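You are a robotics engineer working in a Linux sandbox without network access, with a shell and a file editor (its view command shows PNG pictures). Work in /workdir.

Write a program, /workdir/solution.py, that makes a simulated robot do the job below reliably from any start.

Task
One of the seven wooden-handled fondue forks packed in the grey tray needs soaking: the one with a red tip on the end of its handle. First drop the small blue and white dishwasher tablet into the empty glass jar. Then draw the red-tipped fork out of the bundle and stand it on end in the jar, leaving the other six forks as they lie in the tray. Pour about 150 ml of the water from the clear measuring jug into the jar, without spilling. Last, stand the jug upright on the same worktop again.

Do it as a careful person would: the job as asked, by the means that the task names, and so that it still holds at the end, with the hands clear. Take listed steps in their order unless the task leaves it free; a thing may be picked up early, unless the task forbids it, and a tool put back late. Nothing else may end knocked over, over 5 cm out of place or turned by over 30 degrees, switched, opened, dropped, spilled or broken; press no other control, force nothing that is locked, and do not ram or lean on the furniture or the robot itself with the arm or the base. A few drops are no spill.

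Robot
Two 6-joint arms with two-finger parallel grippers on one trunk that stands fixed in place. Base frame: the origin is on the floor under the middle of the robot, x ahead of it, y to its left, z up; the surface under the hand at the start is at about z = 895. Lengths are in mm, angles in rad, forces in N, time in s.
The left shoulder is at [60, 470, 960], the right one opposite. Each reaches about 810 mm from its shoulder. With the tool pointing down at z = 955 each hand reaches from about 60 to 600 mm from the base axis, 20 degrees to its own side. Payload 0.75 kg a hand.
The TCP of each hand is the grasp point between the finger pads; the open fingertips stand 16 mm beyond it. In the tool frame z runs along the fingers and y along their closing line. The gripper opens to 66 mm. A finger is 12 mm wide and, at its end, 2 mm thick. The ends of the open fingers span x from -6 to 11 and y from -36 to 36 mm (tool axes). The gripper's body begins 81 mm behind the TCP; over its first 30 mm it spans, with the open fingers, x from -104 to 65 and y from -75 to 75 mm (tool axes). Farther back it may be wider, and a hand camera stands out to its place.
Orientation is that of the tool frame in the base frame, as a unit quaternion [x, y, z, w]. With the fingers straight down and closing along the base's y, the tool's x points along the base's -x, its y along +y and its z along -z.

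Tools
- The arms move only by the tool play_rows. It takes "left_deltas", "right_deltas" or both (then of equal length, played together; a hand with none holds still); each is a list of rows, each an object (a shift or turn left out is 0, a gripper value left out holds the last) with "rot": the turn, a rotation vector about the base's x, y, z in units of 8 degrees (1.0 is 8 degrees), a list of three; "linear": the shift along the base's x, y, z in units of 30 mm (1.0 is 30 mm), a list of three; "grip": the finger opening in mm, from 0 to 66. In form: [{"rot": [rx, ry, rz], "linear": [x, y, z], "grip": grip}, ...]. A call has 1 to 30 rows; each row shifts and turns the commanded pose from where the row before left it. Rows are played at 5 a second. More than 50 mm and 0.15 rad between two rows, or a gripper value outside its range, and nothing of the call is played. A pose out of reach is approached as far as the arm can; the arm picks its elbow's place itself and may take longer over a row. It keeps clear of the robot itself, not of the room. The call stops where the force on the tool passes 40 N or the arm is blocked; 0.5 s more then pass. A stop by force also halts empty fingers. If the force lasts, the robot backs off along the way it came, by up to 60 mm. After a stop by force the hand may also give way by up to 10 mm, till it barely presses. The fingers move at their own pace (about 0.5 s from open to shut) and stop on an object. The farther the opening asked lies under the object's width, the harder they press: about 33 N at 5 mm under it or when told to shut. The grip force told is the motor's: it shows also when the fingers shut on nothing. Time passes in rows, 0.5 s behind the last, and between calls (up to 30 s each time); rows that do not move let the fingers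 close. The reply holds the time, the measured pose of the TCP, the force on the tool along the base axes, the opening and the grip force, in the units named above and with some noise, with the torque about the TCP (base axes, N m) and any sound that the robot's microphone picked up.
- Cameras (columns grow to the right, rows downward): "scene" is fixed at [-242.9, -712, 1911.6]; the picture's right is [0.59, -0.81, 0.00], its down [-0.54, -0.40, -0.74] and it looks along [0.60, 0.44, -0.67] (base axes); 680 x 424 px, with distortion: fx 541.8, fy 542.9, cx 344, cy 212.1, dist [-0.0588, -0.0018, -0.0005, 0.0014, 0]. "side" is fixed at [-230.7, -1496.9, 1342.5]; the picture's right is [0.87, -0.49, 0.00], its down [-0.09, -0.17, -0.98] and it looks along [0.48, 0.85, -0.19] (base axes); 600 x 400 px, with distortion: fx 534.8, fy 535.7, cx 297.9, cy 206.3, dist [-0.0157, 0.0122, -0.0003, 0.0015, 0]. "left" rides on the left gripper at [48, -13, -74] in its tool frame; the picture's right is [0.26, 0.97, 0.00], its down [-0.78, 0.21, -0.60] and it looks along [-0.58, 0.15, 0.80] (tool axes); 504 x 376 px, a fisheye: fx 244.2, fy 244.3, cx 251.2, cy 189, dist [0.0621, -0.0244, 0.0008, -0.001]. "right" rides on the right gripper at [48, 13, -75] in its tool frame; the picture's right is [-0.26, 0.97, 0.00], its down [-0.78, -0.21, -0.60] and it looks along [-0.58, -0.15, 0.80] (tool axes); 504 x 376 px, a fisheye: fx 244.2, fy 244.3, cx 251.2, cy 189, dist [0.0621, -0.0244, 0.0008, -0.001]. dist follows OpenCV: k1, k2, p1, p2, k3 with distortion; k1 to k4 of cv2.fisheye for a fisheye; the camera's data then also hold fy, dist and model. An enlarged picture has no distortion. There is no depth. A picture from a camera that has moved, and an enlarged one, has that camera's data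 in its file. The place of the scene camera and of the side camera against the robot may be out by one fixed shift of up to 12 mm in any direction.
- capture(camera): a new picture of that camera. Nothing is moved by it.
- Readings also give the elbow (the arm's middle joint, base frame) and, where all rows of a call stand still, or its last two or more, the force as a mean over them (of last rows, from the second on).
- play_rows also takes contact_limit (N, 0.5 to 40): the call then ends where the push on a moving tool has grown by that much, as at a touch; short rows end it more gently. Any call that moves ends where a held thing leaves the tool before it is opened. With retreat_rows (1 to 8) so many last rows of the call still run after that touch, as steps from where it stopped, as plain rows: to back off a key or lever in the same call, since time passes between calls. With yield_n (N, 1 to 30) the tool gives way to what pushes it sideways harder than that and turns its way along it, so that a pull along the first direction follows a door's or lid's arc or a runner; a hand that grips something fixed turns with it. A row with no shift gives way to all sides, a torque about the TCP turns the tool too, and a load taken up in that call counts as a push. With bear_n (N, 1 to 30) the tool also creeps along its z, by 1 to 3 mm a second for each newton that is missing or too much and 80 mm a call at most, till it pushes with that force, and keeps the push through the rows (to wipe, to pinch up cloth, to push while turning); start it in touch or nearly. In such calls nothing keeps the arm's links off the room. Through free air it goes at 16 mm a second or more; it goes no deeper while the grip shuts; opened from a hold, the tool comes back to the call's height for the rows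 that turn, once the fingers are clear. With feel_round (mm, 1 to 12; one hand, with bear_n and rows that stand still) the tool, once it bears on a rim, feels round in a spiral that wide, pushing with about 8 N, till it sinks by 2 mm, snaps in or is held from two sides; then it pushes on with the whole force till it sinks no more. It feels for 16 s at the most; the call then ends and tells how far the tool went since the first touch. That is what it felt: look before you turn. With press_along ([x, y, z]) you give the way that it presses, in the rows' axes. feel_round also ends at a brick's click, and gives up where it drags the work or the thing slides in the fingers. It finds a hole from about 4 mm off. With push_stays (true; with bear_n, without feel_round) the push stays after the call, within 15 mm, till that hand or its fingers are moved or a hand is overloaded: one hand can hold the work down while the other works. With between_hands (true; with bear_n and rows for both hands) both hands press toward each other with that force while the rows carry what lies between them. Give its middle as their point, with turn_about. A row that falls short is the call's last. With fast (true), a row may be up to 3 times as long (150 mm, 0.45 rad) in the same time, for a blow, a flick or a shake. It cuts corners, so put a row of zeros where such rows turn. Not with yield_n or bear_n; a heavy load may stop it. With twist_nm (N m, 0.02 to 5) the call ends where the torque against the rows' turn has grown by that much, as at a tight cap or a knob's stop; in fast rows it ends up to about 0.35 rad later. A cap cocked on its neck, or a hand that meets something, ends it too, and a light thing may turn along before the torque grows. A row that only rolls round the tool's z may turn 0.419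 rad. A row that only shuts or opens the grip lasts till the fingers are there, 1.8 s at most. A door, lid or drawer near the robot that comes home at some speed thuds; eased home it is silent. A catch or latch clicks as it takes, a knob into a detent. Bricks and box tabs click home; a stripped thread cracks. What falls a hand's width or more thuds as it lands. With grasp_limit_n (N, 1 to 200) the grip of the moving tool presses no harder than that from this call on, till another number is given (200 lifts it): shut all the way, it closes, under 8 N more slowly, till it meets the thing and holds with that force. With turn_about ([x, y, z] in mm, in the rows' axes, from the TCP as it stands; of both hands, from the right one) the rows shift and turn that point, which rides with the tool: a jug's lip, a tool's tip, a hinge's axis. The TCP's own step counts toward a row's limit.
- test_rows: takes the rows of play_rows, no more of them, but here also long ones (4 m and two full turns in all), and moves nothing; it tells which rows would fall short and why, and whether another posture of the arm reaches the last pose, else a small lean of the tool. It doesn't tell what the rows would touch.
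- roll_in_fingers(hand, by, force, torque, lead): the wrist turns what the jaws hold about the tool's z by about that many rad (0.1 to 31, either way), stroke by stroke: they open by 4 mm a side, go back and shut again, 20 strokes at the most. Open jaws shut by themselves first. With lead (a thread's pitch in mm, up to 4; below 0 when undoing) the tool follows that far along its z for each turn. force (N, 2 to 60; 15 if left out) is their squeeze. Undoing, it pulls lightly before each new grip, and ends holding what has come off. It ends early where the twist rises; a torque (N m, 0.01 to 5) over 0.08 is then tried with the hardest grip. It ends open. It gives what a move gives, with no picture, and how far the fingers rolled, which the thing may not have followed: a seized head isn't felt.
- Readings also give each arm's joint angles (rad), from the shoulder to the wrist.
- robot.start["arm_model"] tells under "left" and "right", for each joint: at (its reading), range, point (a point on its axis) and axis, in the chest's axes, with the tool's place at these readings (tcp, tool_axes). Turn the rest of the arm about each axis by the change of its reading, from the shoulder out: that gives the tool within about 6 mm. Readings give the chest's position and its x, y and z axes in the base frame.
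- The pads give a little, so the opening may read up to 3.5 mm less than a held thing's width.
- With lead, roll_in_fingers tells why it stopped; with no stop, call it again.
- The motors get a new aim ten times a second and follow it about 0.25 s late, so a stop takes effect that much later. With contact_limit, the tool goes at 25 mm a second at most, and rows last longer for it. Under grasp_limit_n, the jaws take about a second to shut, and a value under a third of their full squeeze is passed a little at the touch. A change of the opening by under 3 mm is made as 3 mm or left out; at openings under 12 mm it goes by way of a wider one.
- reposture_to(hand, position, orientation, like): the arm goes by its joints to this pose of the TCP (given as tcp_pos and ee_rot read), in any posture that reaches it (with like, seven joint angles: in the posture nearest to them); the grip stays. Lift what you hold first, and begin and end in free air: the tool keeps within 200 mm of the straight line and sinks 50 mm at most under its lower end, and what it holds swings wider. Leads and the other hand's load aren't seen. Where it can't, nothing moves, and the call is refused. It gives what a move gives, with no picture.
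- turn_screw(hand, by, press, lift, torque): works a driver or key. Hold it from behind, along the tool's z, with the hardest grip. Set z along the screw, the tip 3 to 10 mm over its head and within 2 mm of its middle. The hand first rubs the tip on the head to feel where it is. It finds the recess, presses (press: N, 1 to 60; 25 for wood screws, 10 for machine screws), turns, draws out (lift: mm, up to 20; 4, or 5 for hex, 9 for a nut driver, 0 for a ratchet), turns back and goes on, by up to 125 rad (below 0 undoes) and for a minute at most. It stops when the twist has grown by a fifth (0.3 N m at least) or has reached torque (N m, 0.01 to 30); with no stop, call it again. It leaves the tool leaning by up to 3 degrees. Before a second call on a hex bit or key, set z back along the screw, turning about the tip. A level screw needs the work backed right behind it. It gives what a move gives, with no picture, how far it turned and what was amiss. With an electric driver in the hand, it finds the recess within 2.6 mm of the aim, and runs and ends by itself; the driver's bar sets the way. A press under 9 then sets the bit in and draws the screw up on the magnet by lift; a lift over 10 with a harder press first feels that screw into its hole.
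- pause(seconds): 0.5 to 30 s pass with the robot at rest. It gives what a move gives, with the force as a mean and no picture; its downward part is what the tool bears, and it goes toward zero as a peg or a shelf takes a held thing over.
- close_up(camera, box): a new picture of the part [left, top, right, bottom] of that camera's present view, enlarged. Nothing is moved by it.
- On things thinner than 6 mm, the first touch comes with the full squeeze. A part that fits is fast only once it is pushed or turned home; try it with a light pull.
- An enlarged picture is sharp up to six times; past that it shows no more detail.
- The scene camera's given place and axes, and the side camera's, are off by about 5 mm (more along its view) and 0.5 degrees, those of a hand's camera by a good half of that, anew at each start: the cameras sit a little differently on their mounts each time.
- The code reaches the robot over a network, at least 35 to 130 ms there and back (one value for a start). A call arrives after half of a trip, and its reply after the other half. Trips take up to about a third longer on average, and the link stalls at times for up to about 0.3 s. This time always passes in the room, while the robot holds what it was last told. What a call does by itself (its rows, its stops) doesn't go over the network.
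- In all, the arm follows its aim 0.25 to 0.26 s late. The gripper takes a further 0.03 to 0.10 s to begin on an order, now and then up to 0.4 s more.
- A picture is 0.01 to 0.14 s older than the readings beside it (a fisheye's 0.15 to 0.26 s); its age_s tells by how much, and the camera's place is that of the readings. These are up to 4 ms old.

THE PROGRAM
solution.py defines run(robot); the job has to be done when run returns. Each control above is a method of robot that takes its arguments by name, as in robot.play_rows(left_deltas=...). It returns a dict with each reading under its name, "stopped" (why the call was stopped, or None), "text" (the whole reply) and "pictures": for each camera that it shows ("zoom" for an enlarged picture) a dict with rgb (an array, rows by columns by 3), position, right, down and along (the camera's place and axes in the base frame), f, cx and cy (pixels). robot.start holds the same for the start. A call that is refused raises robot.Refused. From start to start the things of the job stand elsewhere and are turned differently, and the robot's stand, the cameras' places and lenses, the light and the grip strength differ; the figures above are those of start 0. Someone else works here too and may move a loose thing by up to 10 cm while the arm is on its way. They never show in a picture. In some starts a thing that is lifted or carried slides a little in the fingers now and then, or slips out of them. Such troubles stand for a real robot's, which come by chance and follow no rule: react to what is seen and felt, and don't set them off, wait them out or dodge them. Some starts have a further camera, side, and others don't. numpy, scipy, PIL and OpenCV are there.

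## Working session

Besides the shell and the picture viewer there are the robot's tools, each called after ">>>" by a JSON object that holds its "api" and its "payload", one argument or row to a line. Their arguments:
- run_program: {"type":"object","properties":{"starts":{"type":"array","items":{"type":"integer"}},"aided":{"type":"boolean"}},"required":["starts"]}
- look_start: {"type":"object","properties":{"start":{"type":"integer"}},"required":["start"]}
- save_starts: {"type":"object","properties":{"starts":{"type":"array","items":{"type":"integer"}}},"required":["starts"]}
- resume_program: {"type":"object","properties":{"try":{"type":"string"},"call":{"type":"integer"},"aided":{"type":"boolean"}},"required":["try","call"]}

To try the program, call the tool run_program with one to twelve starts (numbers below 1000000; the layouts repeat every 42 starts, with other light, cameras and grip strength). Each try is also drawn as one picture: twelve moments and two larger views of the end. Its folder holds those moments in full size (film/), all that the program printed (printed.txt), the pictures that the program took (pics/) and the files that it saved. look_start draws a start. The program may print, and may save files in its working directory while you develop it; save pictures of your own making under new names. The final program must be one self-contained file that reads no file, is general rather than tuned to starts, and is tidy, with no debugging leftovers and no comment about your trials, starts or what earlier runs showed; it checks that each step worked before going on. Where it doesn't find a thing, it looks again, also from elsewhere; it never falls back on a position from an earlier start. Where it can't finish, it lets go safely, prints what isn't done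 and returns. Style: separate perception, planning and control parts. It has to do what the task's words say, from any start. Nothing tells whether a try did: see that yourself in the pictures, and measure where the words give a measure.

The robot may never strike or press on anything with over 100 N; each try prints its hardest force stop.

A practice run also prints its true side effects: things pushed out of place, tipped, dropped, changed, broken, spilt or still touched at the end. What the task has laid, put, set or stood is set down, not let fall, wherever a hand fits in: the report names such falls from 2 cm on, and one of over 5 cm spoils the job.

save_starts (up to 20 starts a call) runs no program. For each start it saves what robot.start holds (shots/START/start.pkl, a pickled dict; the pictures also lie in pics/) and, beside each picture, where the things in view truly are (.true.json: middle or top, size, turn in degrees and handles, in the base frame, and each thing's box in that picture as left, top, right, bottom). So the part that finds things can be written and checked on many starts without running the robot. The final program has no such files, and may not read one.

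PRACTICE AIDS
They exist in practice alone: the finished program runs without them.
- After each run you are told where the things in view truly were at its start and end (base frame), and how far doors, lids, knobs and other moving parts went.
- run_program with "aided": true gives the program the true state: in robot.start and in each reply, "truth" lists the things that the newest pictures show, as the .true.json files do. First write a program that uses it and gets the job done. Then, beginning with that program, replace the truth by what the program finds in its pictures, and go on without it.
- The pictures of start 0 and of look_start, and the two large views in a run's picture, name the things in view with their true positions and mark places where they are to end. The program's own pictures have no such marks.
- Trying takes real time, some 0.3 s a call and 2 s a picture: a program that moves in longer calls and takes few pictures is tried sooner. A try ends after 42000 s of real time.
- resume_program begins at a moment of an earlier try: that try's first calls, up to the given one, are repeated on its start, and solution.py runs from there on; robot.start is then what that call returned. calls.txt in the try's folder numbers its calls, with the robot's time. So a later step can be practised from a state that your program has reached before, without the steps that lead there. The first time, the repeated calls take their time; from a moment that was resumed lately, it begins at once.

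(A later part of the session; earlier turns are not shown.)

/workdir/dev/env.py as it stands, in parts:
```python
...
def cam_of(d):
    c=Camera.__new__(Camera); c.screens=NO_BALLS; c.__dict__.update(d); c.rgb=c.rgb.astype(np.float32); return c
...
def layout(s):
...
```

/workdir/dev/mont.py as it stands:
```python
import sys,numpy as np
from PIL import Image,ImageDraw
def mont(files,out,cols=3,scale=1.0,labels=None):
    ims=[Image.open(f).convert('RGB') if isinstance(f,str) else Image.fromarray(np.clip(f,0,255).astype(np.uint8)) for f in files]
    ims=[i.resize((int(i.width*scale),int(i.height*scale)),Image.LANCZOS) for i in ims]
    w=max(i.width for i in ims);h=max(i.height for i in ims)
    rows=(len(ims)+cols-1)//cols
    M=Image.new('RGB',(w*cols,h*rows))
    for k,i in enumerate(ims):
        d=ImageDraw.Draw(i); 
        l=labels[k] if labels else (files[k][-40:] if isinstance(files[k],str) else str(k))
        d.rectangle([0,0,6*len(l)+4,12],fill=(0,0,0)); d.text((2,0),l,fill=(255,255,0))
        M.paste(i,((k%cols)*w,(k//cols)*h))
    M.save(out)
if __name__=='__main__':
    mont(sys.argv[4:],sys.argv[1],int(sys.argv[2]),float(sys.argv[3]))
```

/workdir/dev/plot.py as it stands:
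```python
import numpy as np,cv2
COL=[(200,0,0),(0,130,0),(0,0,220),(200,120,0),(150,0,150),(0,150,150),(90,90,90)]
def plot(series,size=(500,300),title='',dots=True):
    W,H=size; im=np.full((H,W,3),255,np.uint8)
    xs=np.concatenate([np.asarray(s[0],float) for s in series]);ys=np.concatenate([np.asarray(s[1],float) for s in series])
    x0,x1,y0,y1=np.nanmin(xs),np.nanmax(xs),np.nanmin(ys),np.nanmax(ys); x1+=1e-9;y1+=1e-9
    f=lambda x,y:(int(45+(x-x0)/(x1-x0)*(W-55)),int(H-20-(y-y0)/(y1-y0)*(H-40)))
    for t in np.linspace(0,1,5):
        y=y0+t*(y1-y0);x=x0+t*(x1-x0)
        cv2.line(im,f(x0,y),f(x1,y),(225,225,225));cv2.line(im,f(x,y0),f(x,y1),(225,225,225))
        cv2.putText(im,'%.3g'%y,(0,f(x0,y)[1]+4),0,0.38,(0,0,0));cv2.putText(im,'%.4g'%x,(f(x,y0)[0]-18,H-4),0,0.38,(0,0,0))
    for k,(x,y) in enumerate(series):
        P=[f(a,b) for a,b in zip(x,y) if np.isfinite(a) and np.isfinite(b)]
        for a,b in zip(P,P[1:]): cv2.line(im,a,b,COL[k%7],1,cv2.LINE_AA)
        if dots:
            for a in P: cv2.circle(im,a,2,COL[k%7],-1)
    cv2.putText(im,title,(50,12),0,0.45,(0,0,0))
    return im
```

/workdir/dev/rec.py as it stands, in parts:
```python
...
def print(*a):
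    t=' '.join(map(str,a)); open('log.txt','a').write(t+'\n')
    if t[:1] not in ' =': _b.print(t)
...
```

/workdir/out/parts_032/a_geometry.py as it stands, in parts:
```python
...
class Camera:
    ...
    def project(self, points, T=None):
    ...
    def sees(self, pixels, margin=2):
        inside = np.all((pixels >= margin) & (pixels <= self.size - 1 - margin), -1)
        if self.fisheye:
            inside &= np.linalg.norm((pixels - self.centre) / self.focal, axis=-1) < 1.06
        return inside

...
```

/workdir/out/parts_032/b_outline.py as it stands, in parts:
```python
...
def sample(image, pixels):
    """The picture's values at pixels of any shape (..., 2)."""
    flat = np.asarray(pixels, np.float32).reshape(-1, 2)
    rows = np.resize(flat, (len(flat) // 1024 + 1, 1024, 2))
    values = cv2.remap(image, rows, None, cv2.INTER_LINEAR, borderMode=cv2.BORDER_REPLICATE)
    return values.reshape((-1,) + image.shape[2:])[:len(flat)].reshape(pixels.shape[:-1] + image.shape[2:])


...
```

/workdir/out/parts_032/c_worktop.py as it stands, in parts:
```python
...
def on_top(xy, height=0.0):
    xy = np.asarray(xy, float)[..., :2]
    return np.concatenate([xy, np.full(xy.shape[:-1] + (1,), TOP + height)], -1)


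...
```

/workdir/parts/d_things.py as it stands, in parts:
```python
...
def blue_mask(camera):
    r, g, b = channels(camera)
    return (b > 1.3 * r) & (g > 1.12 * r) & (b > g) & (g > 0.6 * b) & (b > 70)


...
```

```bash
cd /workdir; cat parts/f_space.py parts/m_arm.py parts/n_eyes.py
```

```text
# ======================================================================================
# Planning: the free space, and ways through it
# ======================================================================================

LOW = 45.0  # nothing that lies on the front of the worktop stands higher
FINGER_BALLS = np.array([(3.5, 1, 11, 5.5), (4.5, 2.5, 1, 7.5), (5, 4, -11, 10), (6, 5.5, -26, 14), (8, 7, -44, 19)])
HAND_BALLS = np.array([(0, -58, -84, 23), (0, -20, -84, 26), (0, 20, -84, 26), (0, 58, -84, 23),
                       (-84, 0, -114, 30), (-45, 0, -125, 18), (0, 0, -118, 32), (0, 0, -162, 38)], float)


def balls(points, radius):
    points = np.asarray(points, float)
    return np.concatenate([points, np.broadcast_to(radius, points.shape[:-1])[..., None]], -1)


def placed(T, body):
    """A body at a pose, or at each of many poses."""
    return balls(np.einsum("...ij,nj->...ni", T[..., :3, :3], body[:, :3]) + T[..., None, :3, 3], body[:, 3])


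def gaps(body, other):
    """The least distance between two bodies."""
    a, b = body[..., :3], other[..., :3]
    squares = (a * a).sum(-1)[..., :, None] + (b * b).sum(-1)[..., None, :] - 2 * a @ np.swapaxes(b, -1, -2)
    return (np.sqrt(np.maximum(squares, 0)) - body[..., :, None, 3] - other[..., None, :, 3]).min((-1, -2), initial=np.inf)


TABLET_BALLS = balls([(-7, 0, 7), (7, 0, 7)], 16)
FORK_BALLS = balls(np.outer(np.linspace(4, FORK_LENGTH - 4, 18), Z), 7)
HANDLE_BALLS = balls(JUG_HANDLE, 9)
JUG_BALLS = np.concatenate([balls(ring(r, z, np.arange(8) * np.pi / 4), 16) for r, z in
                            ((30, 14), (32, 52), (33, 90), (35, 127))] + [HANDLE_BALLS, balls([(51, 0, 135)], 8)])


class Figure:
    """An arm as balls, with its fingers at some opening (None leaves them out) and with what it holds."""

    def __init__(self, arm, opening, held=NO_BALLS):
        self.kinematics = arm.kinematics
        camera = balls([apply(arm.mount, [0, 0, -8])], 17)
        fingers = [] if opening is None else [(FINGER_BALLS + [0, opening / 2, 0, 0]) * [1, side, 1, 1] for side in (-1, 1)]
        self.hand = np.concatenate([HAND_BALLS, camera, *fingers, held])

    def at(self, q):
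        """The links and the hand at joint angles (n, 6)."""
        elbow, wrist, T, _ = self.kinematics.chain(q)
        joints = np.stack([np.broadcast_to(self.kinematics.shoulder, elbow.shape), elbow, wrist], -2)
        shares = np.array([(1, 0, 0), (0.7, 0.3, 0), (0.35, 0.65, 0), (0, 1, 0), (0, 0.8, 0.2), (0, 0.6, 0.4),
                           (0, 0.4, 0.6), (0, 0.2, 0.8), (0, 0, 1)])
        return balls(shares @ joints, np.array([75, 50, 50, 50, 38, 36, 40, 36, 38])), placed(T, self.hand)

    def whole(self, q):
        return np.concatenate(self.at(np.atleast_2d(q)), 1).reshape(-1, 4)


def ease(kinematics, q):
    """1 in a comfortable posture, down to 0 at a joint's end, a straight wrist or a stretched elbow."""
    bend = q[..., 2] + kinematics.fore_zero - kinematics.upper_zero
    measures = [(kinematics.slack(q) - 0.04) / 0.25, (q[..., 4] - 0.2) / 0.35, (bend - 0.4) / 0.5]
    return np.nan_to_num(np.minimum(np.min(measures, 0), 1), nan=-1.0)


class Room:
    """What stands still: the wall, the cupboards over the worktop, and whatever hides the worktop's back half."""

    CELL, TALL = 10, 260.0
    BACK_HALF, CUPBOARDS, WALL = 310, 230, 600  # from the worktop's front edge
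    CUPBOARD_FOOT = 1375.0

    def __init__(self, front, covered):
        self.front, self.covered = front, covered
        back = map_cells(self.CELL)[..., 0] > front + self.BACK_HALF
        self.to_tall = ndimage.distance_transform_edt(~(covered & back)) * self.CELL - self.CELL
        self.to_covered = ndimage.distance_transform_edt(~covered) * self.CELL - self.CELL

    def _lookup(self, layer, points):
        cells = (points[..., :2] - MAP_FROM + 0.5) / self.CELL - 0.5
        return ndimage.map_coordinates(layer, np.moveaxis(cells, -1, 0), order=1, mode="nearest")

    def bare_around(self, points):
        return self._lookup(self.to_covered, np.asarray(points, float))

    def covered_near(self, centre, radius):
        """What lies on the worktop round a place, as balls."""
        cells = map_cells(self.CELL)[::2, ::2][self.covered[::2, ::2]]
        return balls(on_top(cells[np.linalg.norm(cells - centre[:2], axis=1) < radius], 15), 17)

    def distance(self, points):
        x, z = points[..., 0] - self.front, points[..., 2]
        return np.min([beside_or_over(self._lookup(self.to_tall, points), z - TOP - self.TALL),
                       beside_or_over(self.CUPBOARDS - x, self.CUPBOARD_FOOT - z), self.WALL - x], 0)


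def beside_or_over(beside, over):
    """The distance from a block, given how far a point lies beside it and over it."""
    return np.hypot(np.maximum(beside, 0), np.maximum(over, 0)) + np.minimum(np.maximum(beside, over), 0)


def shortest_way(points, passable):
    """The indices of points on the way from the first to the second, trying legs only as they are needed; or None."""
    lengths, passed = np.linalg.norm(points[:, None] - points, axis=-1) + 60, set()
    for _ in range(250):
        before = csgraph.dijkstra(lengths, indices=0, return_predecessors=True)[1]
        if before[1] < 0:
            break
        way = [1]
        while way[0]:
            way.insert(0, before[way[0]])
        for a, b in zip(way, way[1:]):
            if (a, b) not in passed and not passable(a, b):
                lengths[a, b] = lengths[b, a] = np.inf
                break
            passed.add((a, b))
        else:
            return way
    return None


class Space:
    """Where a figure may go among the room, upright vessels (pose, radius, height) and other bodies."""

    def __init__(self, figure, room, vessels=(), bodies=(), low=False):
        self.figure, self.room, self.vessels, self.low = figure, room, vessels, low
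        self.bodies = np.concatenate([NO_BALLS, *bodies])

    def clearance(self, q):
        """How far the figure is from touching anything, at joint angles (n, 6); -1 in a bad posture."""
        if len(q) > 200:
            return np.concatenate([self.clearance(part) for part in np.array_split(q, len(q) // 100)])
        result = np.full(len(q), -1.0)
        good = ease(self.figure.kinematics, q) > 0
        links, hand = self.figure.at(q[good])
        body = np.concatenate([links[:, 2:], hand], 1)
        points, height = body[..., :3], body[..., 2] - TOP
        distances = [self.room.distance(points)]
        if self.low:
            distances.append(beside_or_over(self.room.bare_around(points), height - LOW))
            distances.append(height + 20)
        else:
            distances.append(height - LOW)
        for T, radius, top in self.vessels:
            distances.append(beside_or_over(np.linalg.norm(points[..., :2] - T[:2, 3], axis=-1) - radius, height - top))
        result[good] = np.min([(np.min(distances, 0) - body[..., 3]).min(1), gaps(body, self.bodies),
                               gaps(hand, links[:, :7]) + 20], 0)
        return result

    def route(self, start, goal, low, high, scale, joints=lambda states: states):
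        """A short way between two states by way of others between low and high, as joint angles; or None.

        scale turns a state's numbers into something like mm; joints gives the joint angles of states.
        """
        def leg(a, b):
            return joints(np.linspace(a, b, int(np.abs((b - a) * scale).max() / 12) + 2))

        def passable(a, b, margin):
            """Whether a leg keeps the margin, or draws away from things where it has an end nearer to them."""
            q = leg(a, b)
            room, ahead = self.clearance(q), np.linspace(0, 0.1 * np.linalg.norm((b - a) * scale), len(q))
            least = np.minimum(np.minimum(room[0] + ahead, room[-1] + ahead[::-1]) - 2, margin)
            return np.all(room >= least) and np.abs(np.diff(q, axis=0)).max() < 0.25

        chance = np.random.default_rng(0)
        nearby = np.linspace(start, goal, 200) + chance.normal(size=(200, len(start))) * 110 / scale
        others = np.vstack([np.clip(nearby, low, high), chance.uniform(low, high, (500, len(start)))])
        room = self.clearance(joints(others))
        for margin in (35, 22, 12):
            states = np.vstack([start, goal, others[room > margin + 5][:160]])
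            way = shortest_way(states * scale, lambda a, b: passable(states[a], states[b], margin))
            if way is None:
                continue
            way = states[way]
            for share in (0.6, 0.4, 0.4, 0.2, 0.2, 0.1):  # pull the way tight
                for k in range(1, len(way) - 1):
                    state = way[k] + share * ((way[k - 1] + way[k + 1]) / 2 - way[k])
                    if self.clearance(joints(state[None]))[0] > margin and all(passable(state, way[j], margin) for j in (k - 1, k + 1)):
                        way[k] = state
            return np.concatenate([leg(a, b) for a, b in zip(way, way[1:])])
        return None

    def joint_route(self, start, goal):
        kinematics = self.figure.kinematics
        low, high = np.minimum(start, goal) - 0.6, np.maximum(start, goal) + 0.6
        low, high = np.maximum(low, kinematics.low), np.minimum(high, kinematics.high)
        return self.route(start, goal, low, high, np.array([450, 450, 350, 170, 200, 110]))


# ======================================================================================
# Control: one arm
# ======================================================================================


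class Trouble(Exception):
    """A step that did not work."""


class Stopped(Trouble):
    """A move that the robot broke off for the force that it reckoned."""


class Moved(Trouble):
    """A thing that is no longer where it was seen."""

    def __init__(self, thing):
        super().__init__(f"the {thing} has been moved")


class Arm:
    """Moves one arm along true joint angles, making up for its offsets and its joints' friction."""

    TURN_AS_MM = 150.0
    EMPTY = 2.5  # fingers that have shut farther than this hold nothing

    def __init__(self, robot, side):
        self.robot, self.side = robot, side
        start = robot.start
        self.nominal = Kinematics(start["arm_model"][side], np.array(start["chest position"], float))
        self.kinematics = copy.copy(self.nominal)
        self.holding = self.burdened = False  # whether the hand holds a thing, and a heavy one
        self.note(start)
        self.command = self.read.copy()
        self.mount = inverse(self.read) @ Camera(start["pictures"][side]).T
        self.offsets = np.zeros(6)  # true joint angles less their readings
        self.way = np.zeros(6)  # the direction in which each joint last moved

    def note(self, reply):
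        side = self.side
        self.read = pose(Rotation.from_quat(reply[side + "_ee_rot"]).as_matrix(), reply[side + "_tcp_pos"])
        q = self.kinematics.from_reading(reply[side + "_joint angles"])
        self.q_read = q + self.joint_step(q, difference(self.read, self.nominal.forward(q)))
        self.opening = reply[side + "_grip_width"]
        self.force = np.array(reply.get(side + "_mean force", reply[side + "_force"]), float)  #DBG
        if reply.get("stopped"):
            self.command, self.way = self.read.copy(), np.zeros(6)
            raise (Stopped if "force" in reply["stopped"] else Trouble)(f"the {side} arm was {reply['stopped']}")
        if self.holding and self.opening < self.EMPTY:
            raise Trouble(f"the {side} hand has lost what it held")

    def adopt(self, calibration):
        self.offsets, shift, self.mount = calibration.parts()
        self.kinematics.shoulder = self.nominal.shoulder + shift

    @property
    def q(self):
        return self.q_read + self.offsets

    @property
    def pose(self):
        return self.kinematics.forward(self.q)

    def joint_step(self, q, six):
        elbow, wrist, T, axes = self.kinematics.chain(q)
        pivots = np.array([self.kinematics.shoulder] * 2 + [elbow] + [wrist] * 3)
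        J = np.r_[np.cross(axes, T[:3, 3] - pivots).T, self.TURN_AS_MM * axes.T]
        return np.linalg.solve(J.T @ J + 15.0 ** 2 * np.eye(6), J.T @ np.r_[six[:3], self.TURN_AS_MM * six[3:]])

    def slop(self, q):
        """How far each joint's command turns back before the joint follows; that grows with what the joint bears."""
        reach = np.linalg.norm((self.kinematics.chain(q)[1] - self.kinematics.shoulder)[:2])
        bare = np.array([0.25, np.clip(reach / 200, 1.1, 2.3), 0.8, 0.2, 0.4, 0.25])
        return (bare + self.burdened * np.array([0.05, 0.5, 0.15, 0.15, 0.05, 0.1])) * DEG

    @property
    def lead(self):
        """How far each joint's command is ahead of its reading."""
        return self.joint_step(self.q_read, difference(self.command, self.read))

    def _row(self, q_command):
        step = difference(self.nominal.forward(q_command), self.command)
        step /= max(np.linalg.norm(step[:3]) / 49, np.linalg.norm(step[3:]) / 0.148, 1)
        self.command = nudged(self.command, step)
        return {"linear": (step[:3] / 30).tolist(), "rot": (step[3:] / (8 * DEG)).tolist()}

    def _play(self, rows, **options):
        self.note(self.robot.play_rows(**{self.side + "_deltas": rows}, **options))

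    def _timed(self, path, speed, turn_speed):
        """The path as runs of at most 28 rows, each of which starts and ends gently."""
        path = np.concatenate([np.linspace(a, b, int(np.abs(b - a).max() / 0.02) + 2)[:-1]
                               for a, b in zip(path, path[1:])] + [path[-1:]])
        T = self.kinematics.forward(path)
        shift = np.linalg.norm(np.diff(T[:, :3, 3], axis=0), axis=1)
        turn = np.linalg.norm(np.diff(T[:, :3, :3], axis=0), axis=(1, 2)) / np.sqrt(2)
        turn = np.maximum(turn, 0.7 * np.abs(np.diff(path, axis=0)).max(1))
        clock = np.r_[0, np.cumsum(5 * np.maximum(shift / speed, turn / turn_speed) + 1e-9)]
        count = int(np.ceil(clock[-1] / 24))
        runs = []
        for begin, end in zip(np.linspace(0, clock[-1], count + 1), np.linspace(0, clock[-1], count + 1)[1:]):
            rows = int(np.ceil(end - begin)) + (3 if end - begin > 1 else 0)
            pace = np.minimum(np.minimum(np.arange(rows) + 1, rows - np.arange(rows)), 4)
            ticks = begin + (end - begin) * np.cumsum(pace) / pace.sum()
            runs.append(np.column_stack([np.interp(ticks, clock, joint) for joint in path.T]))
        return runs

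    def follow(self, path, speed=180.0, turn_speed=0.55, grip=None, rest=1, play=1.0):
        """Go through true joint angles from where the arm stands; play is the share of the slop that is made up for."""
        for run in self._timed(np.vstack([self.q, path]), speed, turn_speed):
            lead = needed = self.lead
            turning_point, rows = self.q, []
            for index, q in enumerate(run):
                change = q - turning_point
                moved = np.abs(change) > 0.06 * DEG
                way = np.where(moved, np.sign(change), self.way)
                needed = needed + (way - self.way) * self.slop(q) * play / 2
                gently = len(run) > 14 and index < len(run) - 1
                lead = lead + np.clip(needed - lead, -0.8 * DEG, 0.8 * DEG) if gently else needed
                self.way, turning_point = way, np.where(moved, q, turning_point)
                rows.append(self._row(q - self.offsets + lead))
            if grip is not None:
                rows[0]["grip"], grip = float(grip), None
            self._play(rows + [{}] * rest)

    def joints_along(self, poses):
        """Joint angles for poses that follow one another, in the posture that the arm has."""
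        path = self.kinematics.track(np.array(poses), self.q)
        if self.kinematics.slack(path).min() < 0:
            raise Trouble(f"the {self.side} arm cannot reach that far")
        return path

    def straight(self, T, speed=60.0, play=1.0):
        step = difference(T, self.pose)
        count = int(max(np.linalg.norm(step[:3]) / 10, np.linalg.norm(step[3:]) / 0.05)) + 1
        self.follow(self.joints_along([between(self.pose, T, t) for t in np.linspace(0, 1, count + 1)[1:]]), speed, 0.4, play=play)

    def settle(self, T, within=1.5, tries=6):
        """Creep up on a pose; within is in mm, for all directions or along each axis of the tool."""
        for _ in range(tries):
            error = difference(T, self.pose)
            if np.linalg.norm(error[:3] @ T[:3, :3] / within) < 1 and np.linalg.norm(error[3:]) < np.max(within) * 0.6 * DEG:
                return True
            self.straight(T, play=0.7)
        return False

    def creep(self, T, way, step=6.0, aside=1.5):
        """Go to a pose along a direction in short steps, keeping to the line; tells how far short it was held up."""
        lost = 0.0
        for _ in range(int(apart(T, self.pose) / step) + 10):
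            error = T[:3, 3] - self.pose[:3, 3]
            left = error @ way
            off = np.linalg.norm(error - left * way)
            if lost == 0:
                idle = self.lead - self.way * self.slop(self.q) / 2
            if (left < 1 and off < aside) or lost > 11:
                break
            advance = min(left, step if off < aside else step / 3)
            self.straight(shifted(T, (advance - left) * way), speed=40, play=0.8)
            gained = left - (T[:3, 3] - self.pose[:3, 3]) @ way
            lost = lost + advance - gained if gained < 0.5 * advance else 0.0
        if lost > 4:  # take the push back
            self.way = np.zeros(6)
            self._play([self._row(self.q_read + idle), {}])
        return (T[:3, 3] - self.pose[:3, 3]) @ way

    def grip(self, opening):
        self._play([{"grip": float(opening)}, {}])
        return self.opening

    def wait(self, seconds):
        self.note(self.robot.pause(seconds=seconds))


# ======================================================================================
# Control: taking pictures
# ======================================================================================


class Eyes:
    """Takes pictures and works out where each was truly taken from."""

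    # x, y, z, yaw and lean of the left hand; the right hand mirrors them
    SURVEY = [(320, 330, 1160, -0.3, 0.25), (400, 330, 1170, -0.3, 0.6), (330, 80, 1160, -0.35, 0.45), (390, 140, 1140, -1.3, 0.25)]
    FURTHER = [(380, 430, 1150, -0.9, 0.6), (300, 220, 1170, 0.2, 0.1), (400, 220, 1150, -0.6, 0.7), (330, 60, 1140, -0.8, 0.25)]
    PARK = (170, 700, 1170, 1.0, 0.1)

    def __init__(self, robot, arms):
        self.robot, self.arms = robot, arms
        self.scene = Camera(robot.start["pictures"]["scene"])
        self.worktop = None
        self.gains = {}

    @staticmethod
    def posture(arm, x, y, z, yaw, lean):
        side = 1 if arm.side == "left" else -1
        return arm.kinematics.solve(pose(tool_facing(side * yaw, lean), [x, side * y, z]))

    def _screens(self, name):
        """What may stand in a camera's way: the arms, but of its own only the fingers."""
        return np.concatenate([Figure(arm, arm.opening).whole(arm.q)[-2 * len(FINGER_BALLS) if arm.side == name else 0:]
                               for arm in self.arms])

    def _enlarged(self, name, camera, low, high):
        """An enlarged part of a camera's view, with that camera's true pose."""
        box = [int(v) for v in (*np.maximum(low, 0), *np.minimum(high, camera.size))]
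        zoom = Camera(self.robot.close_up(camera=name, box=box)["pictures"]["zoom"], self._screens(name))
        zoom.T = camera.T @ inverse(camera.told) @ zoom.told
        zoom.rgb *= self.gains.get(name, 1)
        return zoom

    def _around(self, name, camera, centre, radius):
        pixel = camera.project(centre)
        if not camera.sees(pixel):
            return []
        shape = np.ones(2) if camera.fisheye else camera.size / camera.size[1]
        half = np.minimum(shape * camera.focal * radius / np.linalg.norm(centre - camera.position), camera.size / 2)
        low = np.clip(pixel - half, 0, camera.size - 2 * half)
        return [self._enlarged(name, camera, low, low + 2 * half)]

    def from_above(self, centre, radius):
        """A list of the scene camera's enlarged picture of a place; empty if it is out of view."""
        return self._around("scene", self.scene, centre, radius)

    def whole_worktop(self):
        """Enlarged pictures of the scene camera that together cover the worktop within reach."""
        cells = np.stack(np.meshgrid(np.arange(240, 760, 20), np.arange(-500, 420, 20)), -1).reshape(-1, 2)
        pixels = self.scene.project(on_top(cells))
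        pixels = pixels[self.scene.sees(pixels)]
        first, span, tile = pixels.min(0), np.ptp(pixels, axis=0), self.scene.size / 2.6
        count = np.ceil(span / (tile - 12)).astype(int)
        zooms = []
        for index in np.ndindex(*count):
            low = np.clip(first + span * (np.array(index) + 0.5) / count - tile / 2, 0, self.scene.size - tile)
            if np.all((pixels > low + 8) & (pixels < low + tile - 8), 1).sum() > 12:
                zooms.append(self._enlarged("scene", self.scene, low, low + tile))
        return zooms

    def _shot(self, arm):
        shot = self.robot.capture(camera=arm.side)["pictures"][arm.side]
        camera = Camera(shot, self._screens(arm.side))
        camera.T = arm.pose @ arm.mount
        camera.rgb *= self.gains.get(arm.side, 1)
        return shot, camera

    def _balance(self, name, cameras):
        self.gains[name] = white_balance(cameras)
        for camera in cameras:
            camera.rgb *= self.gains[name]

    def from_hand(self, arm, centre=None, radius=None, trim=True):
        """A list of the hand's picture and, for a given place, an enlarged one; trims the arm's calibration."""
        arm.wait(0.5)
        camera = self._shot(arm)[1]
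        if trim and camera.position[2] > TOP + 140 and self.worktop.locate(camera, (12, 3), 3):
            error = difference(camera.T @ inverse(arm.mount), arm.pose)
            arm.offsets = arm.offsets + arm.joint_step(arm.q, error)
        return [camera] + ([] if centre is None else self._around(arm.side, camera, centre, radius))

    def survey(self):
        """Look over the worktop from above and with both hands, and calibrate on it; returns the pictures."""
        calibrations = [Calibration(arm.nominal, arm.q, arm.mount) for arm in self.arms]
        for arm in self.arms:
            arm.follow([self.posture(arm, *self.PARK)], grip=66)
        zooms = self.whole_worktop()
        self._balance("scene", zooms)
        self.worktop = Worktop(zooms)
        taken = []
        for arm, calibration in zip(self.arms, calibrations):
            shots = []
            for place, opening in zip(self.SURVEY, (66, 66, 66, 30)):
                arm.follow([self.posture(arm, *place)], grip=opening, rest=3)
                shot, camera = self._shot(arm)
                shots.append((shot, arm.opening))
                sighting = self.worktop.locate(camera, (70, 6, 3), 30)
                if sighting:
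                    calibration.add(arm.q_read, *sighting, camera)
                taken.append((calibration, arm.q_read, camera))
            calibration.seat = fit_mount(arm.mount, shots)
            self._balance(arm.side, [camera for owner, _, camera in taken if owner is calibration])
            arm.follow([self.posture(arm, *place) for place in (self.SURVEY[0], self.PARK)], grip=66)
            if len(calibration.sightings) < 2:
                raise Trouble(f"the {arm.side} hand's camera could not be calibrated on the worktop")
        self.scene.T = calibrate_together(self.scene.T, calibrations)
        for arm, calibration in zip(self.arms, calibrations):
            arm.adopt(calibration)
        for zoom in zooms:
            zoom.T = self.scene.T @ inverse(self.scene.told) @ zoom.told
        self.worktop = Worktop(zooms)
        for calibration, q, camera in taken:
            camera.T = calibration.camera_pose(q)
            self.worktop.locate(camera, (4,), 2)
        for _, _, camera in taken:
            self.worktop.add(camera, 0.3)
        return zooms + [camera for _, _, camera in taken]
```

```bash
cd /workdir; cat parts/c_worktop.py parts/e_water.py; diff out/parts_032/d_things.py parts/d_things.py | grep '^<' | head -120
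```

```text
# ======================================================================================
# Perception: the worktop's speckle as a ruler for every camera
# ======================================================================================

TOP = 895.0  # height of the worktop
MAP_FROM, MAP_SIZE = np.array([160, -700]), (760, 1360)  # one cell a millimetre


def on_top(xy, height=0.0):
    xy = np.asarray(xy, float)[..., :2]
    return np.concatenate([xy, np.full(xy.shape[:-1] + (1,), TOP + height)], -1)


def map_cells(step):
    x, y = [MAP_FROM[k] + (np.arange(MAP_SIZE[k] // step) + 0.5) * step - 0.5 for k in (0, 1)]
    return np.stack(np.meshgrid(x, y, indexing="ij"), -1)


def blur(image, sigma):
    return cv2.GaussianBlur(np.asarray(image, np.float32), (0, 0), sigma)


class TopView:
    """A picture laid out on the plane of the worktop."""

    def __init__(self, camera):
        cells = on_top(map_cells(4))
        pixels = camera.project(cells).astype(np.float32)
        seen = camera.sees(pixels) & ((cells - camera.position) @ camera.T[:3, 2] > 0)
        J = np.stack([np.gradient(pixels, axis=0), np.gradient(pixels, axis=1)], -1).astype(float) / 4
        total, area = (J ** 2).sum((-1, -2)), np.abs(np.linalg.det(J))
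        detail = np.sqrt(np.maximum(total - np.sqrt(np.maximum(total ** 2 - 4 * area ** 2, 0)), 0) / 2) * seen
        size = MAP_SIZE[::-1]
        self.detail = cv2.resize(detail.astype(np.float32), size, interpolation=cv2.INTER_NEAREST)  # pixels per mm
        self.rgb = cv2.remap(camera.rgb, cv2.resize(pixels, size), None, cv2.INTER_LINEAR)
        grey = np.log(self.rgb.mean(-1, dtype=np.float32) + 12)
        self.speckle = np.clip(blur(grey, 1.0) - blur(grey, 5.0), -0.6, 0.6)
        slope = np.array(np.gradient(self.speckle))
        gx, gy = slope / np.maximum(np.hypot(*slope) / 0.12, 1)
        xx, xy, yy = blur(gx * gx, 4), blur(gx * gy, 4), blur(gy * gy, 4)
        grain = np.sqrt(np.maximum((xx + yy) / 2 - np.hypot((xx - yy) / 2, xy), 0))  # blind to straight edges
        self.grainy = (grain > 0.02) & (self.detail > 0.25)
        self.bare = (grain > 0.03) & (self.detail > 0.25)  # no glass in between


class Cover:
    """Where a picture shows the worktop's speckle, where that is surely the open worktop, and where something pale dims it."""

    def __init__(self, camera):
        view = TopView(camera)
        colour = blur(view.rgb, 3.5)
        tint, light = np.ptp(colour, axis=-1) / (colour.max(-1) + 1e-3), colour.max(-1)
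        self.eye, self.bare = camera.position, view.bare
        self.open = cv2.morphologyEx((view.bare & (tint < 0.2) & (light < 160)).astype(np.uint8), cv2.MORPH_OPEN, np.ones((11, 11))) > 0
        self.veiled = (tint < 0.25) & (light > 60) & (view.detail > 0.25) & ~view.bare


def white_balance(cameras):
    """The gains that make the worktop a middle grey in these pictures."""
    colours = [blur(view.rgb, 4)[view.bare][::20].copy() for view in map(TopView, cameras)]
    return (100 / np.median(np.concatenate(colours + [np.full((1, 3), 100)]), 0)).astype(np.float32)


def covered_cells(covers, step):
    """The worktop's front edge, and the cells of the map in which no picture shows the open worktop."""
    bare = np.any([cover.open for cover in covers], 0)
    share = bare.mean(1)
    front = MAP_FROM[0] + 3 + np.argmax(share > 0.4 * share.max())
    covered = cv2.resize(bare.astype(np.float32), None, fx=1 / step, fy=1 / step, interpolation=cv2.INTER_AREA) < 0.5
    return front, ndimage.binary_opening(covered, np.ones((2, 2)))


class Worktop:
    """A map of the speckle, against which a camera's true pose is found."""

    PATCH = 15

    def __init__(self, cameras):
        self.sum, self.weight = np.zeros(MAP_SIZE, np.float32), np.zeros(MAP_SIZE, np.float32)
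        for camera in cameras:
            self.add(camera)

    def add(self, camera, weight=1.0):
        view = TopView(camera)
        inner = cv2.distanceTransform(view.grainy.astype(np.uint8), cv2.DIST_L2, 3)
        weight = weight * np.clip(inner / 6 - 0.5, 0, 1) * np.minimum(view.detail, 1) ** 2
        self.sum += weight * view.speckle
        self.weight += weight
        self.speckle = self.sum / (self.weight + 1e-3)

    def _matches(self, view, reach, most):
        """Pairs of places, in the view and on the map, with the same speckle."""
        h = self.PATCH
        usable = cv2.blur(view.grainy.astype(np.float32), (2 * h, 2 * h)) > 0.93
        stride = int(np.clip(np.sqrt(usable.sum() / most), 8, 40))
        padded = np.pad(self.speckle, reach + h)
        pairs = []
        for i, j in np.argwhere(usable[h:-h:stride, h:-h:stride]) * stride + h:
            patch = view.speckle[i - h:i + h + 1, j - h:j + h + 1]
            around = padded[i:i + 2 * (reach + h) + 1, j:j + 2 * (reach + h) + 1]
            if around.std() < 0.02:
                continue
            r = cv2.matchTemplate(around + self._dither(around.shape), patch, cv2.TM_CCOEFF_NORMED)
            _, best, _, (b, a) = cv2.minMaxLoc(r)
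            if best > 0.5 and 0 < a < 2 * reach and 0 < b < 2 * reach:
                da = (r[a - 1, b] - r[a + 1, b]) / (2 * (r[a - 1, b] + r[a + 1, b]) - 4 * best - 1e-9)
                db = (r[a, b - 1] - r[a, b + 1]) / (2 * (r[a, b - 1] + r[a, b + 1]) - 4 * best - 1e-9)
                pairs.append((i, j, i + a + da - reach, j + b + db - reach))
        pairs = np.array(pairs).reshape(-1, 2, 2) + MAP_FROM
        return pairs[:, 0], pairs[:, 1]

    @staticmethod
    def _dither(shape):
        """Keeps the correlation defined where the map is blank."""
        return (np.indices(shape).sum(0) % 2).astype(np.float32) * 0.02

    def locate(self, camera, reaches, doubt):
        """Correct the camera's pose, thought to be off by doubt (mm); returns the matched pixels and places."""
        first = camera.T.copy()
        spread = doubt * np.array([1, 1, 1, 0.005, 0.005, 0.005])
        numbers = np.zeros(6)
        for reach in reaches:
            seen, places = self._matches(TopView(camera), reach, 150)
            agree = cv2.findHomography(seen, places, cv2.RANSAC, 4.0 if reach > 15 else 1.5)[1] if len(seen) >= 12 else None
            if agree is None or agree.sum() < 12:
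                camera.T = first
                return None
            agree = agree.ravel() > 0
            pixels, places = camera.project(on_top(seen[agree])), on_top(places[agree])
            numbers = optimize.least_squares(
                lambda n: np.r_[2 * (camera.project(places, nudged(first, n * spread)) - pixels).ravel(), n],
                numbers, loss="soft_l1").x
            camera.T = nudged(first, numbers * spread)
        return pixels, places


def finger_outline(opening):
    """The edges of the two fingers that the hand's camera sees against the room, in the tool frame."""
    edges = [([-1.7, 0, 14], [-11.3, 0, -46]), ([-1.5, 0, 16.1], [7, 0, 16.1]), ([8.8, 2, 14], [21.3, 12.8, -34])]
    return np.concatenate([strokes((np.array(edge) + [0, opening / 2 + 0.5, 0]) * [1, side, 1], 6)
                           for edge in edges for side in (-1, 1)])


def fit_mount(mount, shots):
    """The camera's true pose in the tool frame, from (picture, opening) pairs that show the fingers."""
    cameras = {}
    for shot, opening in shots:
        camera = cameras.setdefault(round(opening / 5), Camera(shot))
        camera.rgb, camera.T, camera.opening = np.maximum(camera.rgb, shot["rgb"]), mount, opening

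    def outline(numbers, camera):
        return apply(mount @ inverse(nudged(mount, numbers)), finger_outline(camera.opening))

    spread = [2.5] * 3 + [0.3 * DEG] * 3
    numbers, _ = fit_outline(outline, list(cameras.values()), np.zeros(6), spread, (7, 3, 1.5), depth=1.5)
    return nudged(mount, numbers)


class Calibration:
    """How one arm truly stands, given its readings: joint offsets, the shoulder's place and the camera's mount."""

    SPREAD = np.r_[np.array([0.8, 0.5, 0.5, 2.2, 1.6, 2.5]) * DEG, [2.5] * 3, [0.3 * DEG] * 3, [0.5] * 3]

    def __init__(self, kinematics, home, mount):
        self.kinematics, self.home, self.seat = kinematics, home, mount
        self.numbers = np.zeros(len(self.SPREAD))
        self.sightings = []  # joint readings, pixels, places on the worktop, camera

    def parts(self, numbers=None):
        """Joint offsets, shift of the shoulder, and camera mount; the tool's place reads about right at home."""
        n = (self.numbers if numbers is None else numbers) * self.SPREAD
        read, true = self.kinematics.forward(np.array([self.home, self.home + n[:6]]))[:, :3, 3]
        return n[:6], read - true + n[6:9], shifted(turned(self.seat, n[9:12], np.array([3.0, 0, 10])), n[12:])

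    def camera_pose(self, q, numbers=None):
        offsets, shift, mount = self.parts(numbers)
        return shifted(self.kinematics.forward(q + offsets) @ mount, shift)

    def add(self, q, pixels, places, camera):
        some = np.linspace(0, len(pixels) - 1, min(len(pixels), 40)).astype(int)
        self.sightings.append((q, pixels[some], places[some], camera))

    def misfit(self, numbers, move):
        errors = [(camera.project(move(places), self.camera_pose(q, numbers)) - pixels).ravel()
                  for q, pixels, places, camera in self.sightings]
        return np.concatenate(errors + [numbers])


def calibrate_together(scene_pose, calibrations):
    """Fit the scene camera's pose and the arms' offsets to the same sightings; returns that pose."""
    spread = np.r_[[9.0] * 3, [0.5 * DEG] * 3]

    def mover(numbers):
        true = nudged(scene_pose, numbers * spread)

        def move(places):
            rays = (places - scene_pose[:3, 3]) @ scene_pose[:3, :3] @ true[:3, :3].T
            return true[:3, 3] + rays * (TOP - true[2, 3]) / rays[:, 2:]
        return move

    def misfit(n):
        move = mover(n[:6])
        return np.concatenate([n[:6]] + [c.misfit(m, move) for c, m in zip(calibrations, np.split(n[6:], 2))])

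    fit = optimize.least_squares(misfit, np.zeros(6 + 2 * len(Calibration.SPREAD))).x
    for calibration, numbers in zip(calibrations, np.split(fit[6:], 2)):
        calibration.numbers = numbers
    return nudged(scene_pose, fit[:6] * spread)


# ======================================================================================
# Perception: the water. Levels are heights over a vessel's foot, volumes are in ml.
# ======================================================================================

JUG_SLICES = np.arange(4.25, JUG_HEIGHT, 0.5)  # the heights of thin layers of the jug's inside


def jug_bore(height):
    return 40 + 5 * np.asarray(height) / JUG_HEIGHT


def jug_volume(level):
    return np.interp(level, JUG_SLICES + 0.25, np.cumsum(np.pi * jug_bore(JUG_SLICES) ** 2 * 0.5e-3))


def brim_tilt(volume):
    """The tilt at which so much water in the jug just reaches its lip."""
    tilts, r = np.arange(88, 4, -1) * DEG, jug_bore(JUG_SLICES)
    chord = np.clip((jug_bore(JUG_HEIGHT) - (JUG_HEIGHT - JUG_SLICES) / np.tan(tilts)[:, None]) / r, -1, 1)
    kept = (r ** 2 * (np.arccos(chord) - chord * np.sqrt(1 - chord ** 2))).sum(1) * 0.5e-3
    return np.interp(volume, kept, tilts)


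def wall_picture(camera, vessel, bore, heights, half):
    """The near inside wall of a vessel, unrolled: brightness by height and bearing."""
    eye = apply(inverse(vessel), camera.position)
    angles = np.arctan2(eye[1], eye[0]) + np.linspace(-half, half, 101)
    pixels = camera.project(apply(vessel, ring(bore(heights)[:, None], heights[:, None], angles)))
    return np.log(sample(camera.rgb, pixels).mean(-1) + 10)


def jug_levels(jug, cameras):
    """The level in the standing jug, where its wall turns darker upward, from each picture that shows it."""
    heights, levels = np.arange(10, 125, 0.5), []
    for camera in cameras:
        if not camera.sees(camera.project(apply(jug, jug_body_outline(apply(inverse(jug), camera.position))))).all():
            continue
        T, evidence = fit_thing(jug_body_outline, jug, [camera], (1, 1, 0), 0, (3, 2))
        wall = wall_picture(camera, T, jug_bore, heights, 50 * DEG)
        step = np.median(-ndimage.gaussian_filter1d(wall, 2, axis=0, order=1), 1)
        if evidence > SURE and step.max() > 0.008:
            def surface(numbers, _):
                return apply(T, strokes(ring(jug_bore(numbers[0]) - 0.3, numbers[0], np.linspace(0, 2 * np.pi, 37))))
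            levels.append(fit_outline(surface, [camera], [heights[np.argmax(step)]], [2], (2, 1.5), 2.0)[0][0])
    print("      levels", np.round(levels, 1).tolist())  #DBG
    return levels
< # Perception: the things of the job. Each has a frame at the middle of its foot, z upward;
< # the jug's spout lies along x; the fork's frame is at its red tip, with z towards the prongs.
<     """The border of the blue upper half."""
<     sides = []
<     for out, along in ((X, Y), (-X, Y), (Y, X), (-Y, X)):
<         middle = out * TABLET_SIZE / 2
<         height = TABLET_SIZE[2] / (2 if (eye - middle) @ out > 0 else 1)
<         sides.append(strokes(middle + height * Z + np.outer(np.linspace(-0.4, 0.4, 4), along * TABLET_SIZE)))
<     return np.concatenate(sides)
< def colour_blobs(camera, mask, height, least, most):
<     """Patches of a mask with an area between least and most (mm2), as points at a height over the worktop."""
<     blobs = []
<         points = camera.on_level(pixels, TOP + height)
<         area = len(pixels) * (np.linalg.norm(points.mean(0) - camera.position) / camera.focal[0]) ** 2
<         if least < area < most and camera.sees(pixels).all() and np.all(np.abs(points.mean(0)[:2] - [450, -50]) < [330, 560]):
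<             blobs.append(points)
<     return blobs
< def agreed(points, within):
<     """The mean of the largest group of points that lie together, or None."""
<     if not len(points):
<     points = np.array(points)
<     near = np.linalg.norm(points[:, None] - points, axis=-1) < within
<     return points[near[np.argmax(near.sum(1))]].mean(0)
< def find_tablet(cameras, near=None, beside=None):
<     """The tablet on the worktop, where it is near a pose that it had, or not in a jar that it lies beside; or None."""
<     middles = []
<         r, g, b = channels(camera)
<         blue = (b > 1.35 * r) & (g > 1.15 * r) & (b > g) & (b > 70)
<         middles += [blob.mean(0) for blob in colour_blobs(camera, blue, 11, 300, 1700)]
<     middle = agreed([middle for middle in middles if (near is None or np.linalg.norm(middle[:2] - near[:2, 3]) < 12)
<                      and (beside is None or np.linalg.norm(middle[:2] - beside[:2, 3]) > 48)], 15)
<     fits = [fit_thing(tablet_outline, standing(*middle[:2], yaw), cameras, (4, 4, 0), (0, 0, 0.3), (6, 3, 1.5), 2.0)
<             for yaw in np.arange(0, 180, 30) * DEG]
<     return max(fits, key=lambda fit: fit[1])[0]
< def red_tips(camera, height):
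<     return [blob.mean(0) for blob in colour_blobs(camera, red_mask(camera), height, 30, 260)]
< 
< 
< def find_fork(cameras):
<     """The red-tipped fork with its handle resting on the tray's rim, or None."""
<     tip = agreed([tip for camera in cameras for tip in red_tips(camera, 36)], 8)
<     ways = [np.cos(7 * DEG) * heading(yaw) - np.sin(7 * DEG) * Z for yaw in np.arange(0, 360, 1.5) * DEG]
<     lines = tip + np.array(ways)[:, None] * np.arange(10, FORK_HANDLE - 10, 2)[:, None]
<         wood = wood + ((sample(r / b, pixels) > 1.3) & camera.sees(pixels)).mean(1)
<     way = ways[np.argmax(ndimage.gaussian_filter1d(wood, 1.5, mode="wrap"))]
<     return fit_thing(fork_outline, T, cameras, (2, 2, 1), (0.01, 0.01, 0.03), (3, 1.5), 2.0)[0]
```

```bash
cd /workdir; export OMP_NUM_THREADS=1; cat dev/mk_looks.py; cat > /tmp/t1.py <<'E'
exec(open('/workdir/dev/env.py').read())
D=pickle.load(open('out/looks.pkl','rb'))
for d in D: print(d['name'],len(d['cams']))
d=D[0]
cams=[cam_of(dict(c,rgb=cv2.imdecode(c['rgb'],1))) for c in d['cams']]; L=layout(int(d['name'].split('start')[1].split(':')[0]))
print(L)
ims=[]
for c in cams:
    p=c.project(on_top(L['tablet'][:2],7))
    if c.sees(p):
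        h=int(45*c.focal[0]/np.linalg.norm(c.position-on_top(L['tablet'][:2],7)))
        a=cv2.getRectSubPix(c.rgb,(2*h,2*h),tuple(p)); m=cv2.getRectSubPix(blue_mask(c).astype(np.float32)*255,(2*h,2*h),tuple(p))
        ims+=[cv2.resize(a,(160,160)).clip(0,255).astype(np.uint8),np.dstack([cv2.resize(m,(160,160))]*3).astype(np.uint8)]
        print(sample(c.rgb,c.project(on_top(L['tablet'][None,:2],14))))
import PIL.Image
W=6; ims+=[np.zeros_like(ims[0])]*(-len(ims)%W)
PIL.Image.fromarray(np.vstack([np.hstack(ims[i:i+W]) for i in range(0,len(ims),W)])).save('out/m.png')
E
python3 /tmp/t1.py
```

```text
exec(open('/workdir/dev/env.py').read())
T={'018_start42':(577,-170,-165),'018_start85':(626,-237,-118),'018_start129':(486,-140,-81),'018_start176':(541,92,78),'018_start227':(577,-217,63),'018_start273':(580,-239,171),'018_start317':(628,-268,-13),'018_start361':(466,-356,94),'018_start409':(536,31,12),'018_start459':(609,-186,-1),
'029_start1050:26':(577,-171,-166),'029_start1050:251':(396,9,-58),'029_start1050:370':(519,12,-147),'029_start1051:179':(626,-239,-118),'029_start1053:26':(486,-140,-81),'029_start1054:191':(480,11,160),'029_start1054:268':(333,190,-160),'029_start1054:328':(347,190,-157),'029_start1054:387':(362,190,-152),'029_start1054:446':(377,185,-147),'029_start1054:505':(392,181,-142),'029_start1058:188':(539,90,79),'029_start1058:387':(539,91,82),'029_start1061:195':(476,-153,-95),'029_start1061:266':(478,-61,-12),'029_start1061:340':(474,-93,-15),'029_start1061:455':(479,-92,-18)}
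out=[]
def pack(c): return dict(c.__dict__,rgb=cv2.imencode('.png',c.rgb.clip(0,255).round().astype(np.uint8))[1])
def add(name,cams):
    x,y,a=T[name]; out.append(dict(name=name,cams=[pack(c) for c in cams],jug=standing(x,y,a*DEG)))
for s in SURVEYS: add('018_start%d'%s,views('018_start%d'%s))
for f in sorted(glob.glob('runs/029*/shots.pkl')):
    for s in pickle.load(open(f,'rb')):
        n=f.split('/')[1]+':%d'%s['i']
        if s['fn']=='take_in' and n in T: add(n,[cam_of(d) for d in s['cams']])
pickle.dump(out,open('out/looks.pkl','wb'))
018_start42 12
018_start85 14
018_start129 12
018_start176 14
018_start227 14
018_start273 12
018_start317 12
018_start361 12
018_start409 12
018_start459 14
029_start1050:26 14
029_start1050:251 14
029_start1050:370 14
029_start1051:179 11
029_start1053:26 14
029_start1054:191 15
029_start1054:268 14
029_start1054:328 14
029_start1054:387 14
029_start1054:446 14
029_start1054:505 14
029_start1058:188 15
029_start1058:387 14
029_start1061:195 15
029_start1061:266 14
029_start1061:340 14
029_start1061:455 14
{'tablet': array([302.  ,  86.  ,   1.45]), 'jar': array([394., 157.]), 'jug': array([ 576.3 , -169.08,   -2.88]), 'fork': array([ 370., -170.]), 'tray': array([ 370., -173.]), 'x0': 280.0, 'dy': 0.0}
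[[130.38 203.16 255.  ]]
[[120.   178.8  240.07]]
[[125.79 186.66 248.54]]
[[115.04 174.51 237.51]]
[[119.59 178.09 241.12]]
```

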